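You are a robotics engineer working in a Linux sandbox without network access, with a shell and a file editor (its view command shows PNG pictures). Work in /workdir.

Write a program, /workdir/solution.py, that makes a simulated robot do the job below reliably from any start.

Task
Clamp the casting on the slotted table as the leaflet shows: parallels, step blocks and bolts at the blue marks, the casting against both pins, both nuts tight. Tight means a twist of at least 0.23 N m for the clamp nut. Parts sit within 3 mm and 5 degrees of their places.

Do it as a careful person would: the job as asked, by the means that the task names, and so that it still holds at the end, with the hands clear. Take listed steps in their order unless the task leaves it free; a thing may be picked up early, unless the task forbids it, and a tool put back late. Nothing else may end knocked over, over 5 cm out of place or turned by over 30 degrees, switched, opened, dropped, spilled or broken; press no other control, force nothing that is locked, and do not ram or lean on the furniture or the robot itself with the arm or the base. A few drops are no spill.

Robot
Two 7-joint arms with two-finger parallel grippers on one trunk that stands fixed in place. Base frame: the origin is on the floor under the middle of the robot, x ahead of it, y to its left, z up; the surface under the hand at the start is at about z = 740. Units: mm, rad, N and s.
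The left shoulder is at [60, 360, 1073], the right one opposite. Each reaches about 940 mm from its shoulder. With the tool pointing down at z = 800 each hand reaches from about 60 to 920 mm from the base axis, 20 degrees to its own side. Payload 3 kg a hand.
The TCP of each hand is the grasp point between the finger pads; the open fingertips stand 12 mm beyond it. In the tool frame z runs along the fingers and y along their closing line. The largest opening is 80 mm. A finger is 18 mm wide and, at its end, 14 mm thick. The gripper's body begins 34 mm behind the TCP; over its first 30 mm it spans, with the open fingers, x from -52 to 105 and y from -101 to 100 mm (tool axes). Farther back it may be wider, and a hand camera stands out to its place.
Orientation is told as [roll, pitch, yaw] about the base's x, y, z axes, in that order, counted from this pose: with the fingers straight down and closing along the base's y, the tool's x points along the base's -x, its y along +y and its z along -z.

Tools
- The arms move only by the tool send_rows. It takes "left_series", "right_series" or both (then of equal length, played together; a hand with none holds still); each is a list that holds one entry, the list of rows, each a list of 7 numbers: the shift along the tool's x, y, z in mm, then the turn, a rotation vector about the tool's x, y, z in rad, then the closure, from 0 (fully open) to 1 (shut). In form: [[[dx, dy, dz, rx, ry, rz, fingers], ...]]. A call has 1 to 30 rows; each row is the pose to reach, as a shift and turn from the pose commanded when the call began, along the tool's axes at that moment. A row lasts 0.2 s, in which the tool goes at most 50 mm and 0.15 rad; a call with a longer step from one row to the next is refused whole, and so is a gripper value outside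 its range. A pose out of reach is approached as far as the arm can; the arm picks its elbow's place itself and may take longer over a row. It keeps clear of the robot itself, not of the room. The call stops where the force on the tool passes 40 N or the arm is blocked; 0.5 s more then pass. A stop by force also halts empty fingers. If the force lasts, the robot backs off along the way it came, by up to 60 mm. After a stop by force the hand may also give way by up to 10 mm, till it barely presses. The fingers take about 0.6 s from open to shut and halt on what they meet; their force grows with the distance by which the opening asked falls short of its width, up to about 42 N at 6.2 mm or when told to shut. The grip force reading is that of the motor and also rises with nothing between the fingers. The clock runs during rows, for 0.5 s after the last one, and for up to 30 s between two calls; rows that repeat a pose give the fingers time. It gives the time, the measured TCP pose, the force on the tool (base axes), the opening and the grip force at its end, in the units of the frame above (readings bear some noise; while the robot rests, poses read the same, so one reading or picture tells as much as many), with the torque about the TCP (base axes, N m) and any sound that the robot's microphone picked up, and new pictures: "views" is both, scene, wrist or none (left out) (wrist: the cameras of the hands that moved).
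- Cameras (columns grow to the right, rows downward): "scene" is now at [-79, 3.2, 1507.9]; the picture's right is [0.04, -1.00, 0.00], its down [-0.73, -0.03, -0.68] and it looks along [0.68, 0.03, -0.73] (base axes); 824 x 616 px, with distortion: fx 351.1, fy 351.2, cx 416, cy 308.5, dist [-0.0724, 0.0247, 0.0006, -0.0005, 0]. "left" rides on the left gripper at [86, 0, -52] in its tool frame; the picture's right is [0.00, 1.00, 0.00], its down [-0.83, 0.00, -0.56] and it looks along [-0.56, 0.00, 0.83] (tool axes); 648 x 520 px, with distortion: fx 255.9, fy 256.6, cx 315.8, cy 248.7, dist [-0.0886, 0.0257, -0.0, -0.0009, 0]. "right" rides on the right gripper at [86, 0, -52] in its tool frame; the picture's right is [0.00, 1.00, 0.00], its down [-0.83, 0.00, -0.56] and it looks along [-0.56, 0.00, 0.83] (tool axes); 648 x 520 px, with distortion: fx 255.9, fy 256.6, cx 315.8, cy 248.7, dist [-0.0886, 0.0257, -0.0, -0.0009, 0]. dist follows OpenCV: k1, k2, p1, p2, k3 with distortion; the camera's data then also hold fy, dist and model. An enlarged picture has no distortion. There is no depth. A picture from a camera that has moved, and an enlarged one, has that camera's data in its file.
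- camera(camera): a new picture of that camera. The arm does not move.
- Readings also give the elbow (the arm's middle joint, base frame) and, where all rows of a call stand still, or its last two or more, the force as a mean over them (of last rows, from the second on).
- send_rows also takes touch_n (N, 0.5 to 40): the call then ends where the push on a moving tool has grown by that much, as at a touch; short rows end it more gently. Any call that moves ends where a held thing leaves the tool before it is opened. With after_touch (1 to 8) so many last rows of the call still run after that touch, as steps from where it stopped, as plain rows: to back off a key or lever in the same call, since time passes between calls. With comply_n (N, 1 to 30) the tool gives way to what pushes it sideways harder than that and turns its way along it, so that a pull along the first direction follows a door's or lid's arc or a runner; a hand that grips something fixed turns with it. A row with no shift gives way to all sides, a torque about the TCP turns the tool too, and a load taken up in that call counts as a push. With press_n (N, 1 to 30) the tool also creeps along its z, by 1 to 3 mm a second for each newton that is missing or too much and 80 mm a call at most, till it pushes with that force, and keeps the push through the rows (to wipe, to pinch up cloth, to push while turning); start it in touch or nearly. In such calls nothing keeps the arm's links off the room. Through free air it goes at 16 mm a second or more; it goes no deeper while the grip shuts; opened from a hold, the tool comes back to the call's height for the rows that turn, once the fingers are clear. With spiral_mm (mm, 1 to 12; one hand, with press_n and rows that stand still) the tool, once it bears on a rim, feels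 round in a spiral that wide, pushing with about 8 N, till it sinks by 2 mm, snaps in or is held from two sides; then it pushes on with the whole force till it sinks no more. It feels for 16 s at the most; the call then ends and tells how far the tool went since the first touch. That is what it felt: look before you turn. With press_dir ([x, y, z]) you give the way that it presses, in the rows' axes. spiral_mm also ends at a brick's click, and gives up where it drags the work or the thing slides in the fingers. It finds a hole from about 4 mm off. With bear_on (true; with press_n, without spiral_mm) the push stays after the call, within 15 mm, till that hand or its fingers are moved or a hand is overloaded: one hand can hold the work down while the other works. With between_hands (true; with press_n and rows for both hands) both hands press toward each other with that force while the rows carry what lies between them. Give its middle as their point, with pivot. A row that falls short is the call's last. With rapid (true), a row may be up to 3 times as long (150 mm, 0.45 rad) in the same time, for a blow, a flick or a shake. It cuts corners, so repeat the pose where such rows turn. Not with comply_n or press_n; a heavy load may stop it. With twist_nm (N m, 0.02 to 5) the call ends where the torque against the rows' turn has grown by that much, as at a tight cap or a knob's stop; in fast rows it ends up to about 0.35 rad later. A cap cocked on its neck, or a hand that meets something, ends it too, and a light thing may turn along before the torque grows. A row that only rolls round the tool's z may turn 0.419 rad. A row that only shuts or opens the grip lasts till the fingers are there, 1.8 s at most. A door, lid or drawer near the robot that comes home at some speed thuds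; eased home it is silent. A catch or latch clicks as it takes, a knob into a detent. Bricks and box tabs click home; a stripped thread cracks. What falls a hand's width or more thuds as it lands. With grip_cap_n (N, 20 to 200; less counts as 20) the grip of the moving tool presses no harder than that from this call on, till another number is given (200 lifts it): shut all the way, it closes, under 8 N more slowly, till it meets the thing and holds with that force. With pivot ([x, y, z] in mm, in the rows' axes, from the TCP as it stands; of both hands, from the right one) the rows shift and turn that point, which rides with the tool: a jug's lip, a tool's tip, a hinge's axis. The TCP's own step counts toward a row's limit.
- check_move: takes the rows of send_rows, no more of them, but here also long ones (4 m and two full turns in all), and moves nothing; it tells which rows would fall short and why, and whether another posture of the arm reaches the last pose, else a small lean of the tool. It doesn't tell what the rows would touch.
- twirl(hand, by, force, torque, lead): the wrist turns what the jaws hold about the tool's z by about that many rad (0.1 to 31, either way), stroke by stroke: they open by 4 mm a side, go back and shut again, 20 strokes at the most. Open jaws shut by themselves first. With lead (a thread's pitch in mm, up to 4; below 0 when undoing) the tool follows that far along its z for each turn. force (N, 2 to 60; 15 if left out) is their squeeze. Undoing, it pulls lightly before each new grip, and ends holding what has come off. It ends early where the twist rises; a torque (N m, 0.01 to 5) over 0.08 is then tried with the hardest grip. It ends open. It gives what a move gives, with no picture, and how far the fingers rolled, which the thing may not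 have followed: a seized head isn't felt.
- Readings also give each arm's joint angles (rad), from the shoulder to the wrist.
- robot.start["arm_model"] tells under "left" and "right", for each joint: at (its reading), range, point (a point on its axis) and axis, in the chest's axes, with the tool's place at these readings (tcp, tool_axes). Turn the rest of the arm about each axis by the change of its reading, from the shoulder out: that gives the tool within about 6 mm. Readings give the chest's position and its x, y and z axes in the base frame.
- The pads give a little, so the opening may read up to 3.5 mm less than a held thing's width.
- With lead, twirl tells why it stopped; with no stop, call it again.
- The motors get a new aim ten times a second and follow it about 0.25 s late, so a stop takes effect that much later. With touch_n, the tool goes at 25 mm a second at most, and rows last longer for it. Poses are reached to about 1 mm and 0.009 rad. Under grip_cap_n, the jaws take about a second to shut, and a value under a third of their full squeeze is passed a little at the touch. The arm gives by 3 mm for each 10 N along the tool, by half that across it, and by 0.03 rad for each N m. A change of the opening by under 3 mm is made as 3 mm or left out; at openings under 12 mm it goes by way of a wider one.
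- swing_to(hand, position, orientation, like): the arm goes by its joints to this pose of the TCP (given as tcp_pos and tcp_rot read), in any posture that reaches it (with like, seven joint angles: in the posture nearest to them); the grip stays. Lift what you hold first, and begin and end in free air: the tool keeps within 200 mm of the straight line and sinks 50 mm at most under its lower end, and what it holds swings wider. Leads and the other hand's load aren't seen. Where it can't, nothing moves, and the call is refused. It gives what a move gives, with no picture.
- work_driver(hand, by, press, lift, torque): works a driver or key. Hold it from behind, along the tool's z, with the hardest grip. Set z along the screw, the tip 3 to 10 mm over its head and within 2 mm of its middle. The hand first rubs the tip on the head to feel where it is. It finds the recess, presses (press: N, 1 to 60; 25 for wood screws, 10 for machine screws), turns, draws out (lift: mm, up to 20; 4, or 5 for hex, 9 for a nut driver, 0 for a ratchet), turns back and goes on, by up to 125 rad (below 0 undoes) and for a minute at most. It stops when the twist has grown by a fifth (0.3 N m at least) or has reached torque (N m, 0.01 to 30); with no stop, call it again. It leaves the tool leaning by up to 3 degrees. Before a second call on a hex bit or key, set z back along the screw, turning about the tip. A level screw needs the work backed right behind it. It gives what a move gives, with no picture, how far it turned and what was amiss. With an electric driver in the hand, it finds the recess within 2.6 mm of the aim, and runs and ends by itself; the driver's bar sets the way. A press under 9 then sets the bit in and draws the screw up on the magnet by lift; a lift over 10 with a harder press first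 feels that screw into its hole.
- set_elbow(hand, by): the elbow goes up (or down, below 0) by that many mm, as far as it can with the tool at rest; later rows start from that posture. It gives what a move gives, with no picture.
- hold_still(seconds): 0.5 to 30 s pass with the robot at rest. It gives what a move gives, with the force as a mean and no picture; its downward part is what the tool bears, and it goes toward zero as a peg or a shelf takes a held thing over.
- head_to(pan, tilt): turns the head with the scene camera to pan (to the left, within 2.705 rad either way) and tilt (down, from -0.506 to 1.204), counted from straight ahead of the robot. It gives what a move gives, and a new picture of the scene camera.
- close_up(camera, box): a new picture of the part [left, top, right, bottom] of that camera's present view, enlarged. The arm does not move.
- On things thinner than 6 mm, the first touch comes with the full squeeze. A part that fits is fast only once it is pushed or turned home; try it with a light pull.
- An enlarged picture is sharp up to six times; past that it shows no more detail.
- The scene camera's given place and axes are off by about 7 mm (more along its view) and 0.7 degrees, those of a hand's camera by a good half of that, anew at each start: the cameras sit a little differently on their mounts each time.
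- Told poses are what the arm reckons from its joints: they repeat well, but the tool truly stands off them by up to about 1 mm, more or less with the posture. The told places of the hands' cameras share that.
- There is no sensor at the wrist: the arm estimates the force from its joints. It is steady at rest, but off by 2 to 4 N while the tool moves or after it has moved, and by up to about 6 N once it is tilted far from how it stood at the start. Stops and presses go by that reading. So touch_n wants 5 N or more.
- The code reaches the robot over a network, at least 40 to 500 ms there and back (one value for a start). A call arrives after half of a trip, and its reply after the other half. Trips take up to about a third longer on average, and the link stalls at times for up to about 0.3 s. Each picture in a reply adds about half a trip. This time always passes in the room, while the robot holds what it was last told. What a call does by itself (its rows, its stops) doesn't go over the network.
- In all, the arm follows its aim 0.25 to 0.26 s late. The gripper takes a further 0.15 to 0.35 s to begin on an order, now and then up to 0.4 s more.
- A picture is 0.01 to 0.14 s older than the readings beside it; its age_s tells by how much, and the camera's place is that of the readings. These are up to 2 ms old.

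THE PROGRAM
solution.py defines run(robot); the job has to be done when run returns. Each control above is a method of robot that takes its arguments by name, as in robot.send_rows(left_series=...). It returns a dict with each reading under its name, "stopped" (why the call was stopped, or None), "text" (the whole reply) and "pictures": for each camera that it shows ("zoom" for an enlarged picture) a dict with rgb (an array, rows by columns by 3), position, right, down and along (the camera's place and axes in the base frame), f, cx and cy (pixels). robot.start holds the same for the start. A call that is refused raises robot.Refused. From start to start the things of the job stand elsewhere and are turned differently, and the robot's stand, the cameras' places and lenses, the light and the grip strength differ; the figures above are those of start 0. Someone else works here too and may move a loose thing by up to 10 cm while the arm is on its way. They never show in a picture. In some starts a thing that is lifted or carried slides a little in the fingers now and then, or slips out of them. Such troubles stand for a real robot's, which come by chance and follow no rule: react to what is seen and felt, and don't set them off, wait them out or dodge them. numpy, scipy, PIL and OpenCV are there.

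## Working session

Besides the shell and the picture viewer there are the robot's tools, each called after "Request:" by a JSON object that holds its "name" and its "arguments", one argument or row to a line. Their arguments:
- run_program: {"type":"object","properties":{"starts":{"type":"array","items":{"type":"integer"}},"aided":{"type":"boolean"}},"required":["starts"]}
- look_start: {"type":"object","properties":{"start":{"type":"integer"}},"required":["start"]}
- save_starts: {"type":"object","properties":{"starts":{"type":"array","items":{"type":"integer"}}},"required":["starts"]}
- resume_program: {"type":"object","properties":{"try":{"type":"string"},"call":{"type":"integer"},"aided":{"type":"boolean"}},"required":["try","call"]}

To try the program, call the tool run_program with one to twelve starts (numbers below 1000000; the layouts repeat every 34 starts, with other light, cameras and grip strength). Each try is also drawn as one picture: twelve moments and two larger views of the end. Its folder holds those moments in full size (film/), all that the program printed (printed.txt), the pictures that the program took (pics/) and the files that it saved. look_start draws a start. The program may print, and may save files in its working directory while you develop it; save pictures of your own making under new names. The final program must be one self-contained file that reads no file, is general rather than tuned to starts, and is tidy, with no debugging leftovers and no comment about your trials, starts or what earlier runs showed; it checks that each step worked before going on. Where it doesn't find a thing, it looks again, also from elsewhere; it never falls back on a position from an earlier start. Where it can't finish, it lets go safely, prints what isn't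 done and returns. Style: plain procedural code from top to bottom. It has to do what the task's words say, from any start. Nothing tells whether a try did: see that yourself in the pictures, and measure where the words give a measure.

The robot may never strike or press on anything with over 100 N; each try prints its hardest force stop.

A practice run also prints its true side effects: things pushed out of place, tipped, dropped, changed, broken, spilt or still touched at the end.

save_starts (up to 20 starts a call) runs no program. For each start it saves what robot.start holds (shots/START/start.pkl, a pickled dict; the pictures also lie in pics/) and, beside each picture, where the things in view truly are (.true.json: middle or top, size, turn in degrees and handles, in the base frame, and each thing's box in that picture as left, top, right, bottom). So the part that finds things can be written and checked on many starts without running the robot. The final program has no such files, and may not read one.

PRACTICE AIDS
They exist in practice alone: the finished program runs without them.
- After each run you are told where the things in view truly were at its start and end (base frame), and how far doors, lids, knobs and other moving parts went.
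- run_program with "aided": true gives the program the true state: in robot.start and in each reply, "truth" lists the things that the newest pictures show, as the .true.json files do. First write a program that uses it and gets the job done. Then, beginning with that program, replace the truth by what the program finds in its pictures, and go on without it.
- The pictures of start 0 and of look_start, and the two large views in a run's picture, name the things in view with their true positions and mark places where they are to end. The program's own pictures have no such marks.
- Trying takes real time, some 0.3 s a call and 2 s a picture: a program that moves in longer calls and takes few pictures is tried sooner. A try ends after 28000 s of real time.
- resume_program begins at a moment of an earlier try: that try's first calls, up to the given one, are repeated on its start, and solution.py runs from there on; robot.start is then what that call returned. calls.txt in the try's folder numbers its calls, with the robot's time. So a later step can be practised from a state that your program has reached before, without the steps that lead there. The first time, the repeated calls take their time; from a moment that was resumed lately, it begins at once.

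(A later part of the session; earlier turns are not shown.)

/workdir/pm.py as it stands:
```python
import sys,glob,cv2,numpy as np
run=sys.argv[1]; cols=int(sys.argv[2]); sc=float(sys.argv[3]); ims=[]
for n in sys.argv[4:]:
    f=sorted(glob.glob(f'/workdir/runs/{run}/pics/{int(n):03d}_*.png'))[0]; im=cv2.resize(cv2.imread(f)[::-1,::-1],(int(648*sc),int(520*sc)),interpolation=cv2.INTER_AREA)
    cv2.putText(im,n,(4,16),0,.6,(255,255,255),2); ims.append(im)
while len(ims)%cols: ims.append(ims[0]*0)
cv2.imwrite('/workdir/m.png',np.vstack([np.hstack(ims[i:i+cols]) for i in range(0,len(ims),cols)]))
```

View /workdir/m.png

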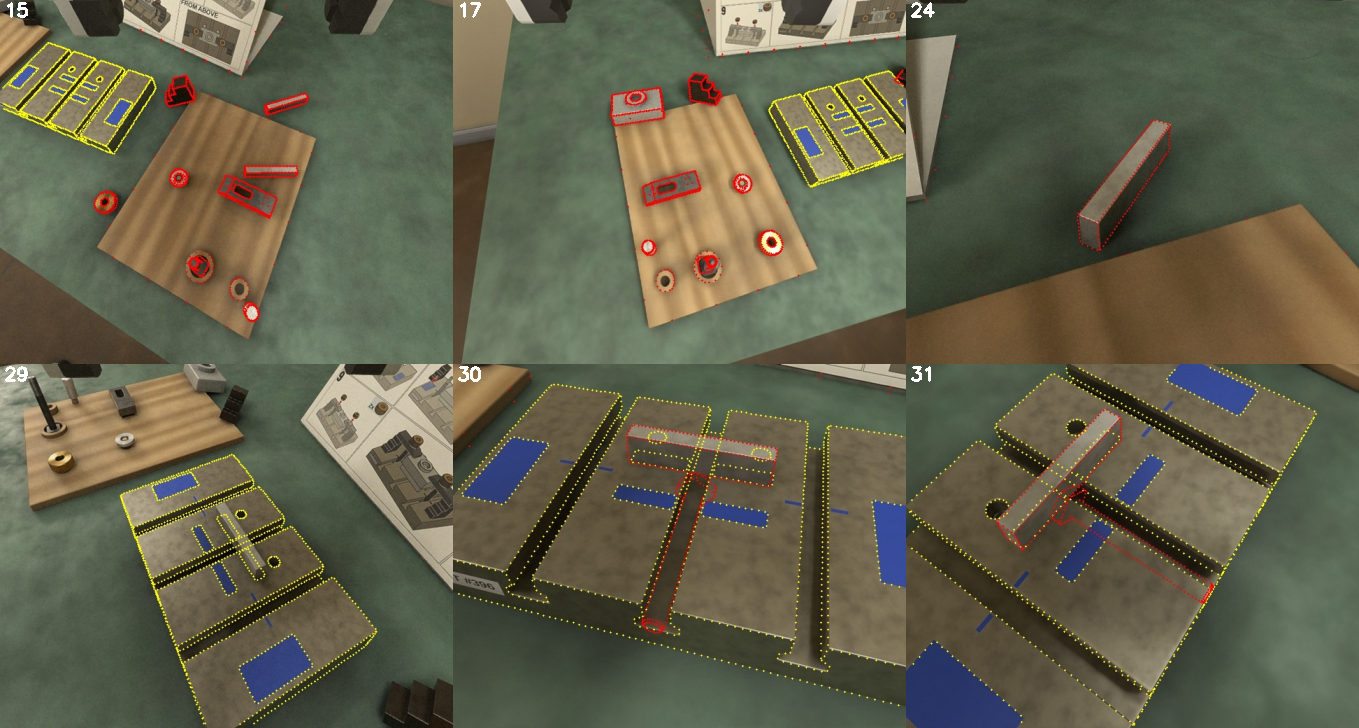

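View /workdir/runs/039_start217/film.png

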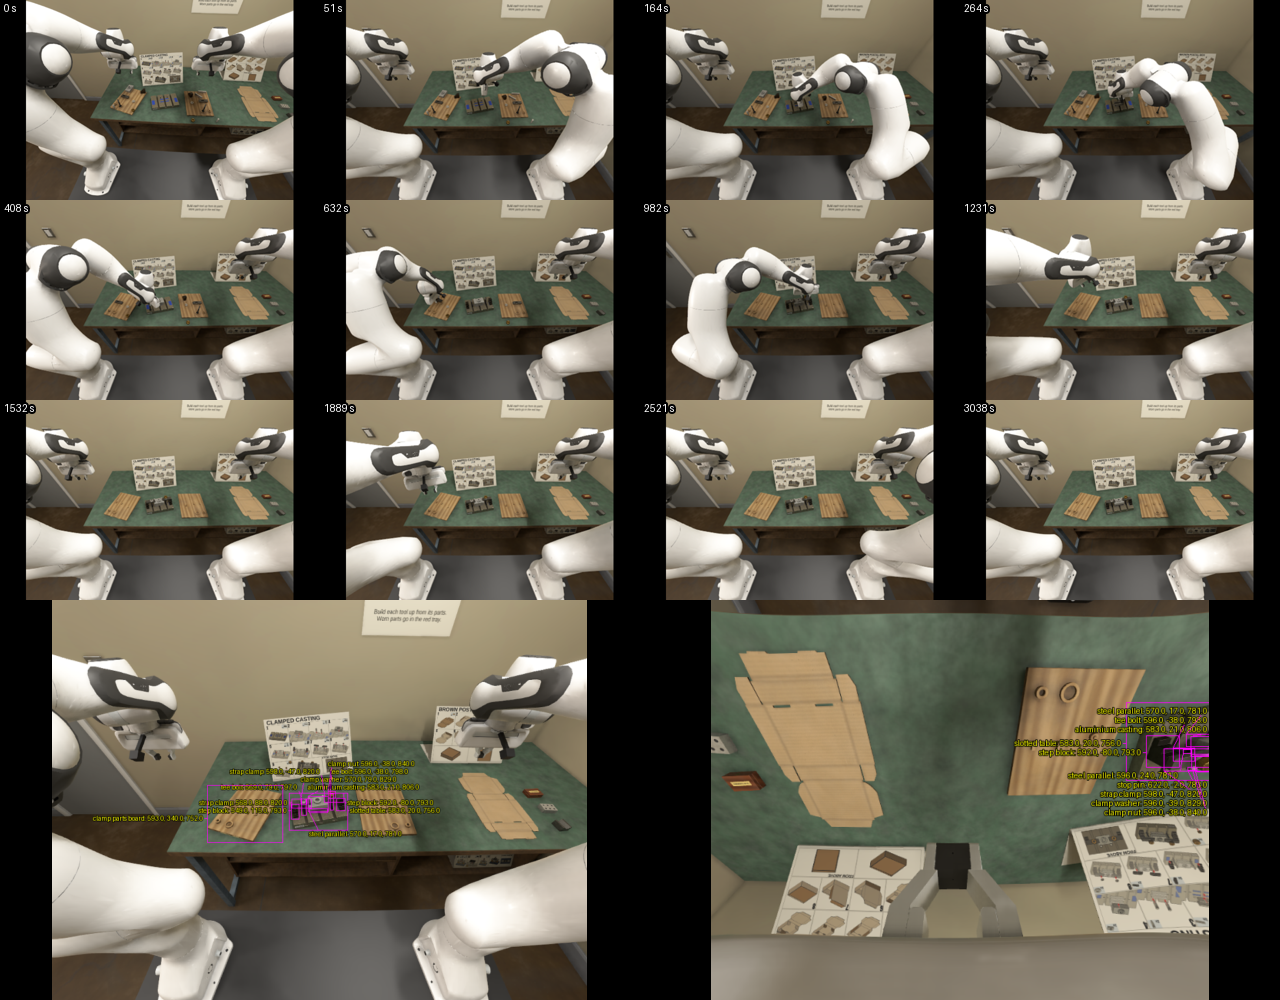

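View /workdir/runs/039_start207/film.png

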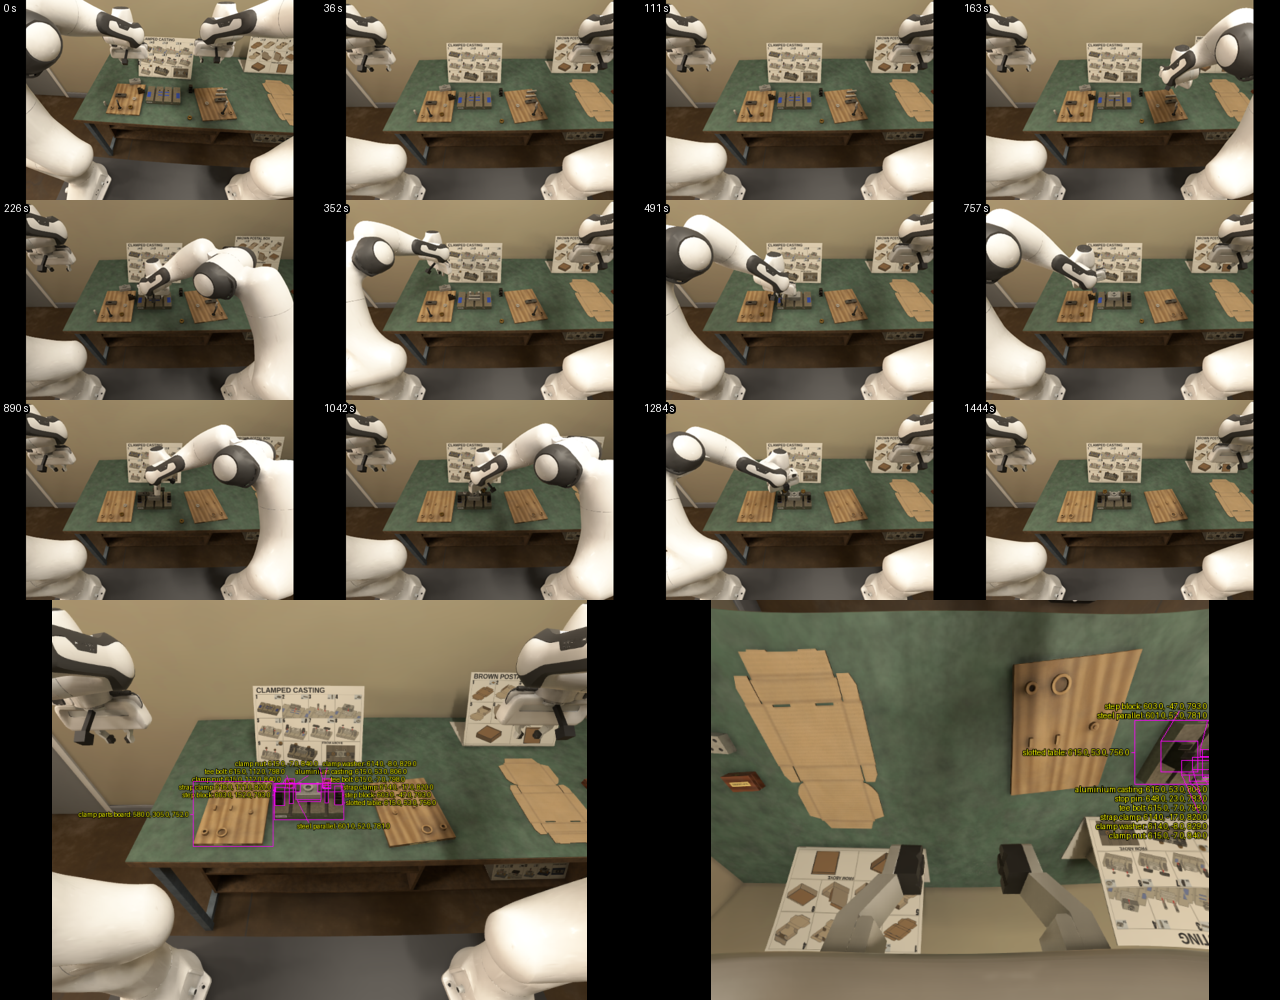

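```bash
cd /workdir && for s in 162 204 207 211 214 217 220 224 226 235; do echo "== $s"; cat runs/039_start$s/printed.txt; cmp runs/039_start$s/solution.py solution.py; done; ls runs/039_start207/pics | grep png | tail -12; ls runs/039_start207/film; cat endchk.py | head -60
```

```text
== 162
Mishap: the parallel is not where it was.
The casting is clamped.
== 204
The casting is clamped.
== 207
Mishap: the parallel is not where it was.
Mishap: the casting slipped.
Mishap: the left bolt does not sit in its place.
Mishap: the left bolt does not sit in its place.
The casting is clamped.
== 211
Mishap: the bolt does not go into its slot.
The casting is clamped.
== 214
The casting is clamped.
== 217
Mishap: the nut slipped.
Mishap: no nut was found.
Mishap: no nut was found.
Mishap: no nut was found.
Mishap: no nut was found.
Mishap: no nut was found.
Mishap: no nut was found.
Mishap: no nut was found.
Giving up: too many mishaps.
Not done: the left nut is not in its place.
== 220
Mishap: the fingers met something at the parallel.
The casting is clamped.
== 224
The casting is clamped.
== 226
Mishap: the parallel slipped.
Mishap: the block is not where it was.
The casting is clamped.
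== 235
Mishap: the parallel is not where it was.
The casting is clamped.
645_zoom.png
652_zoom.png
758_zoom.png
762_zoom.png
767_zoom.png
770_zoom.png
774_zoom.png
781_zoom.png
884_zoom.png
887_zoom.png
891_zoom.png
894_zoom.png
00_0s.png
01_36s.png
02_111s.png
03_163s.png
04_226s.png
05_352s.png
06_491s.png
07_757s.png
08_890s.png
09_1042s.png
10_1284s.png
11_1444s.png
import re,sys,numpy as np
T={'aluminium casting':[(0,0,806)],'stop pin':[(33,30,783),(33,-30,783)],'tee bolt':[(0,60,798),(0,-60,798)],'steel parallel':[(14,0,781),(-14,0,781)],'step block':[(-12,99,793),(-12,-99,793)],'strap clamp':[(0,69,820),(0,-69,820)],'clamp washer':[(0,60,829),(0,-60,829)],'clamp nut':[(0,60,840),(0,-60,840)]}
for line in sys.stdin:
    it=[(m[1].strip(),np.array(eval(m[2])),float(m[3])) for m in re.finditer(r'([a-z ]+) middle (\[[^\]]*\]), turned (-?[\d.]+)',line)]
    if not it: continue
    _,c,yaw=it[0]; a=np.radians(yaw+90); R=np.array([[np.cos(a),-np.sin(a),0],[np.sin(a),np.cos(a),0],[0,0,1]])
    out={}
    for n,p,y in it[1:]:
        q=R.T@(p-[c[0],c[1],0]); d=min(np.linalg.norm(q-t) for t in T[n]); an=abs((y-yaw+45)%90-45) if n.split()[1] in('casting','parallel','block','clamp') else 0
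        o=out.get(n,(0,0)); out[n]=(max(o[0],round(float(d),1)),max(o[1],an))
    print(line[:4],{k.split()[0]+k.split()[1][:1]:v for k,v in out.items()})
```

```bash
cd /workdir && ls runs/039_start207/pics | grep png | tr '\n' ' '; python3 pm.py 039_start207 2 1.0 884 887 891 894; grep -n "^def " solution.py | sed -n 1,200p | cut -c1-110 | tail -70
```

```text
000_left.png 000_right.png 000_scene.png 006_scene.png 009_zoom.png 013_zoom.png 017_zoom.png 020_zoom.png 024_zoom.png 031_zoom.png 034_zoom.png 038_zoom.png 041_zoom.png 045_zoom.png 048_zoom.png 052_zoom.png 056_zoom.png 062_zoom.png 066_zoom.png 072_zoom.png 076_zoom.png 081_zoom.png 089_zoom.png 100_zoom.png 106_zoom.png 109_zoom.png 114_zoom.png 118_zoom.png 122_zoom.png 125_zoom.png 129_zoom.png 135_zoom.png 138_zoom.png 142_zoom.png 151_zoom.png 161_zoom.png 166_zoom.png 170_zoom.png 174_zoom.png 182_zoom.png 193_zoom.png 199_zoom.png 202_zoom.png 206_zoom.png 214_zoom.png 225_zoom.png 230_zoom.png 234_zoom.png 238_zoom.png 256_zoom.png 260_zoom.png 263_zoom.png 266_zoom.png 272_zoom.png 275_zoom.png 279_zoom.png 287_zoom.png 299_zoom.png 305_zoom.png 308_zoom.png 312_zoom.png 320_zoom.png 338_zoom.png 342_zoom.png 345_zoom.png 348_zoom.png 351_zoom.png 357_zoom.png 360_zoom.png 363_zoom.png 366_zoom.png 370_zoom.png 379_zoom.png 383_zoom.png 386_zoom.png 389_zoom.png 392_zoom.png 398_zoom.png 401_zoom.png 404_zoom.png 407_zoom.png 411_zoom.png 419_zoom.png 425_zoom.png 428_zoom.png 432_zoom.png 439_zoom.png 457_zoom.png 462_zoom.png 466_zoom.png 470_zoom.png 477_zoom.png 486_zoom.png 492_zoom.png 495_zoom.png 499_zoom.png 506_zoom.png 515_zoom.png 521_zoom.png 524_zoom.png 528_zoom.png 536_zoom.png 547_zoom.png 552_zoom.png 555_zoom.png 559_zoom.png 567_zoom.png 577_zoom.png 582_zoom.png 585_zoom.png 589_zoom.png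 597_zoom.png 604_zoom.png 609_zoom.png 612_zoom.png 616_zoom.png 624_zoom.png 633_zoom.png 638_zoom.png 641_zoom.png 645_zoom.png 652_zoom.png 758_zoom.png 762_zoom.png 767_zoom.png 770_zoom.png 774_zoom.png 781_zoom.png 884_zoom.png 887_zoom.png 891_zoom.png 894_zoom.png 1084:def looking_pose(hand, point, distance, azimuth, elevation, aside):
1092:def look_at(hand, point, distance, radius, directions, sideways=0):
1156:def lookalikes(kind, pose):
1160:def ways_to_grip(part):
1186:def clear_spots(way, part, maps, slant):
1220:def crowding(maps, positions, axes, points):
1227:def on_nut(hand, seat, lean, angle):
1233:def lean_for_nut(hand, seat):
1238:def plan_move(part, goals, final=False, slant=0):
1290:def free_spots(part):
1307:def poses_on(spot, kind, up, yaws):
1315:def plan_stopover(part, slant):
1340:def centre_of(part):
1344:def is_known(kind, pose):
1348:def add_part(kind, pose, grade):
1353:def forget(part):
1357:def loose_parts():
1361:def missing_kinds(grade=0.55):
1367:def in_full_view(part, view):
1375:def take_stock(views, focus=None):
1398:def survey(point, swing=0):
1408:def beside_table(x, y):
1412:def get_bearings():
1437:def nearer_hand(point):
1441:def look_closely(part):
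1446:def find_loose_part(kind, side):
1471:def in_slot(part):
1477:def pick_up(part, plan):
1504:def measure_hold(view):
1524:def measure_table(view):
1533:def tied_to_table(view):
1539:def held_pose(hand):
1543:def carry(hand, pose, step=5.0, touch=8.0):
1548:def line_up(hand, pose):
1557:def lower(hand, goal, step=0.7, touch=6.0):
1563:def let_go(hand, gap=4.0):
1570:def hover_over(hand, goal, height):
1578:def set_down(hand, goal, gap=4.0):
1586:def stop_over(part):
1601:def put_aside(hand):
1619:def misplacement(kind, pose, goal):
1629:def gap_at_pins(casting):
1634:def sits_in_place(part, step, views, slack=0.0):
1659:def check_placed(hand, part, step):
1665:def lying_on(step):
1672:def look_at_table(swing):
1692:def inspect_table(swing=0):
1711:def feel_into_place(hand, goal, mouth):
1721:def place_block(hand, goal, step):
1725:def place_parallel(hand, goal, step):
1740:def place_pin(hand, goal, step):
1747:def place_casting(hand, goal, step):
1757:def turn_of_head(pose, view):
1766:def enter_slot(hand, goal, step):
1791:def place_bolt(hand, goal, step):
1801:def over_bolt(hand, goal):
1819:def place_strap(hand, goal, step):
1827:def place_washer(hand, goal, step):
1836:def place_nut(hand, goal, step):
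1855:def stroke(hand, nut, start, angle, **options):
1873:def gap_under(nut):
1886:def tighten(nut):
1938:def do_step(step):
1961:def steps_left():
1965:def slack_nuts():
1969:def go_on():
1985:def release():
1995:def work():
2021:def begin(robot):
2034:def run(robot):
```

View /workdir/m.png

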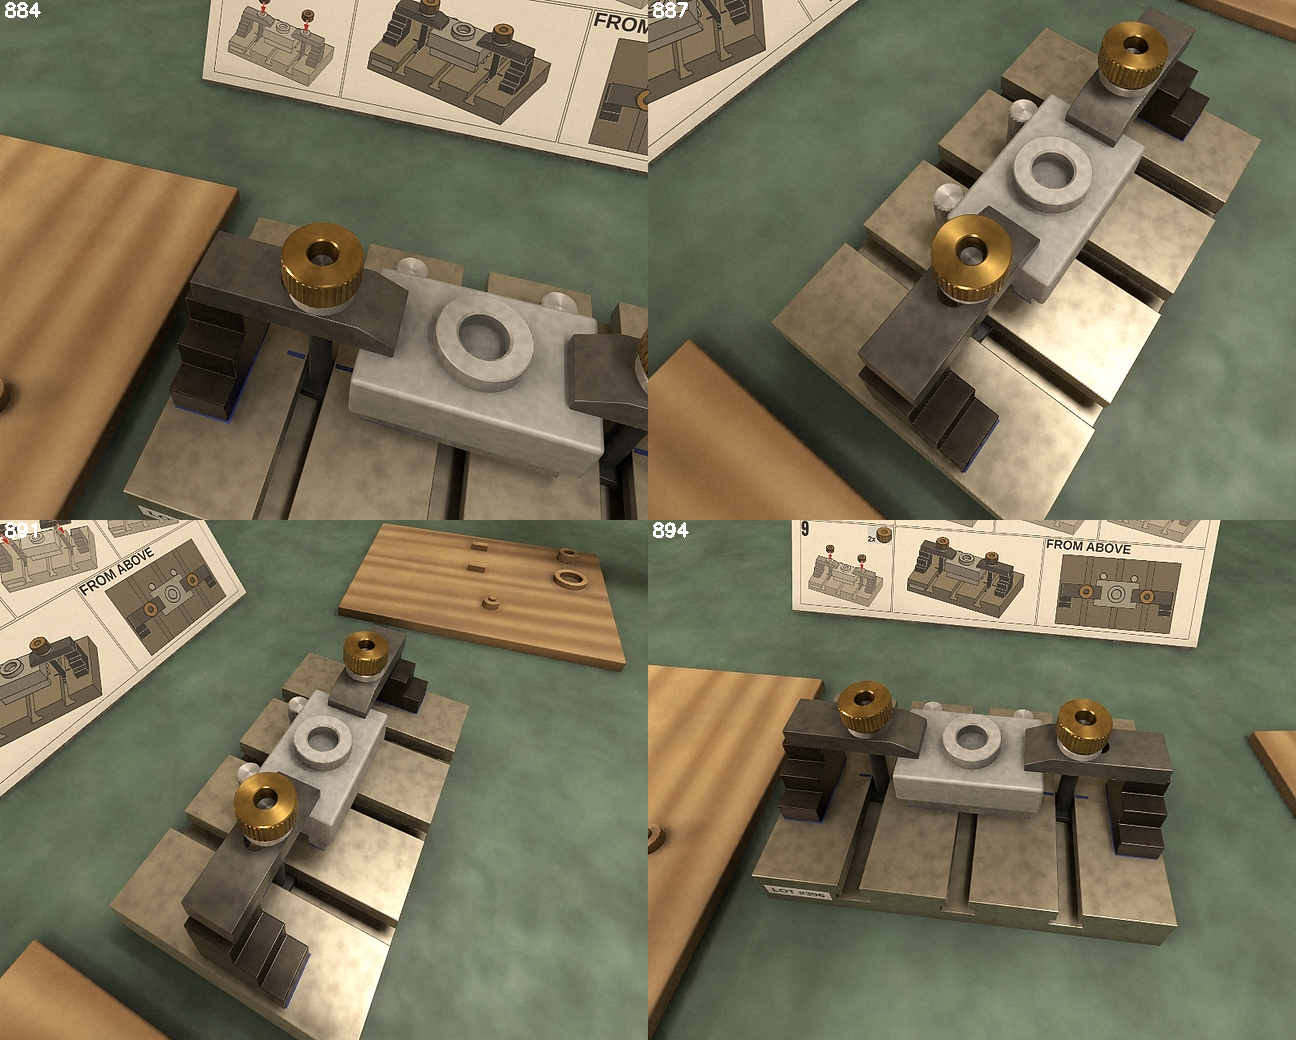

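```bash
cd /workdir && python3 pm.py 039_start207 3 0.7 256 260 263 266 287 299
```

```text
(no output)
```

View /workdir/m.png

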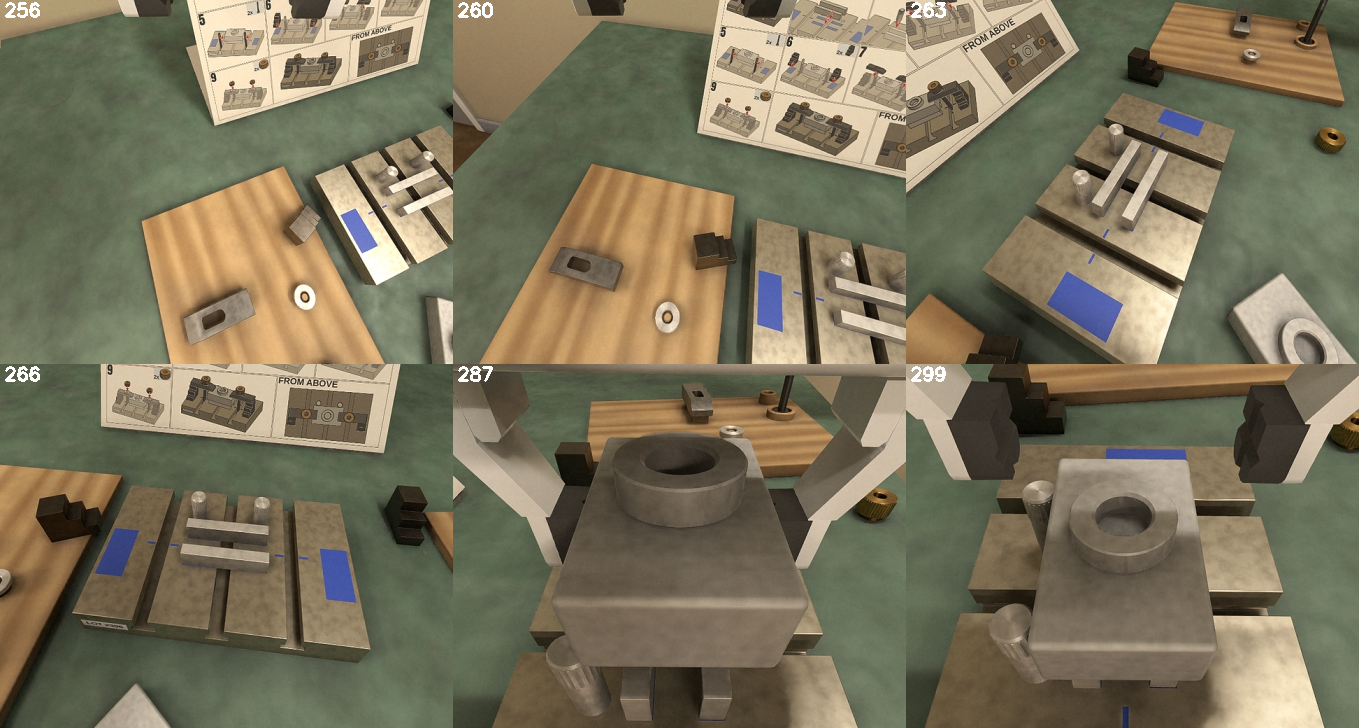

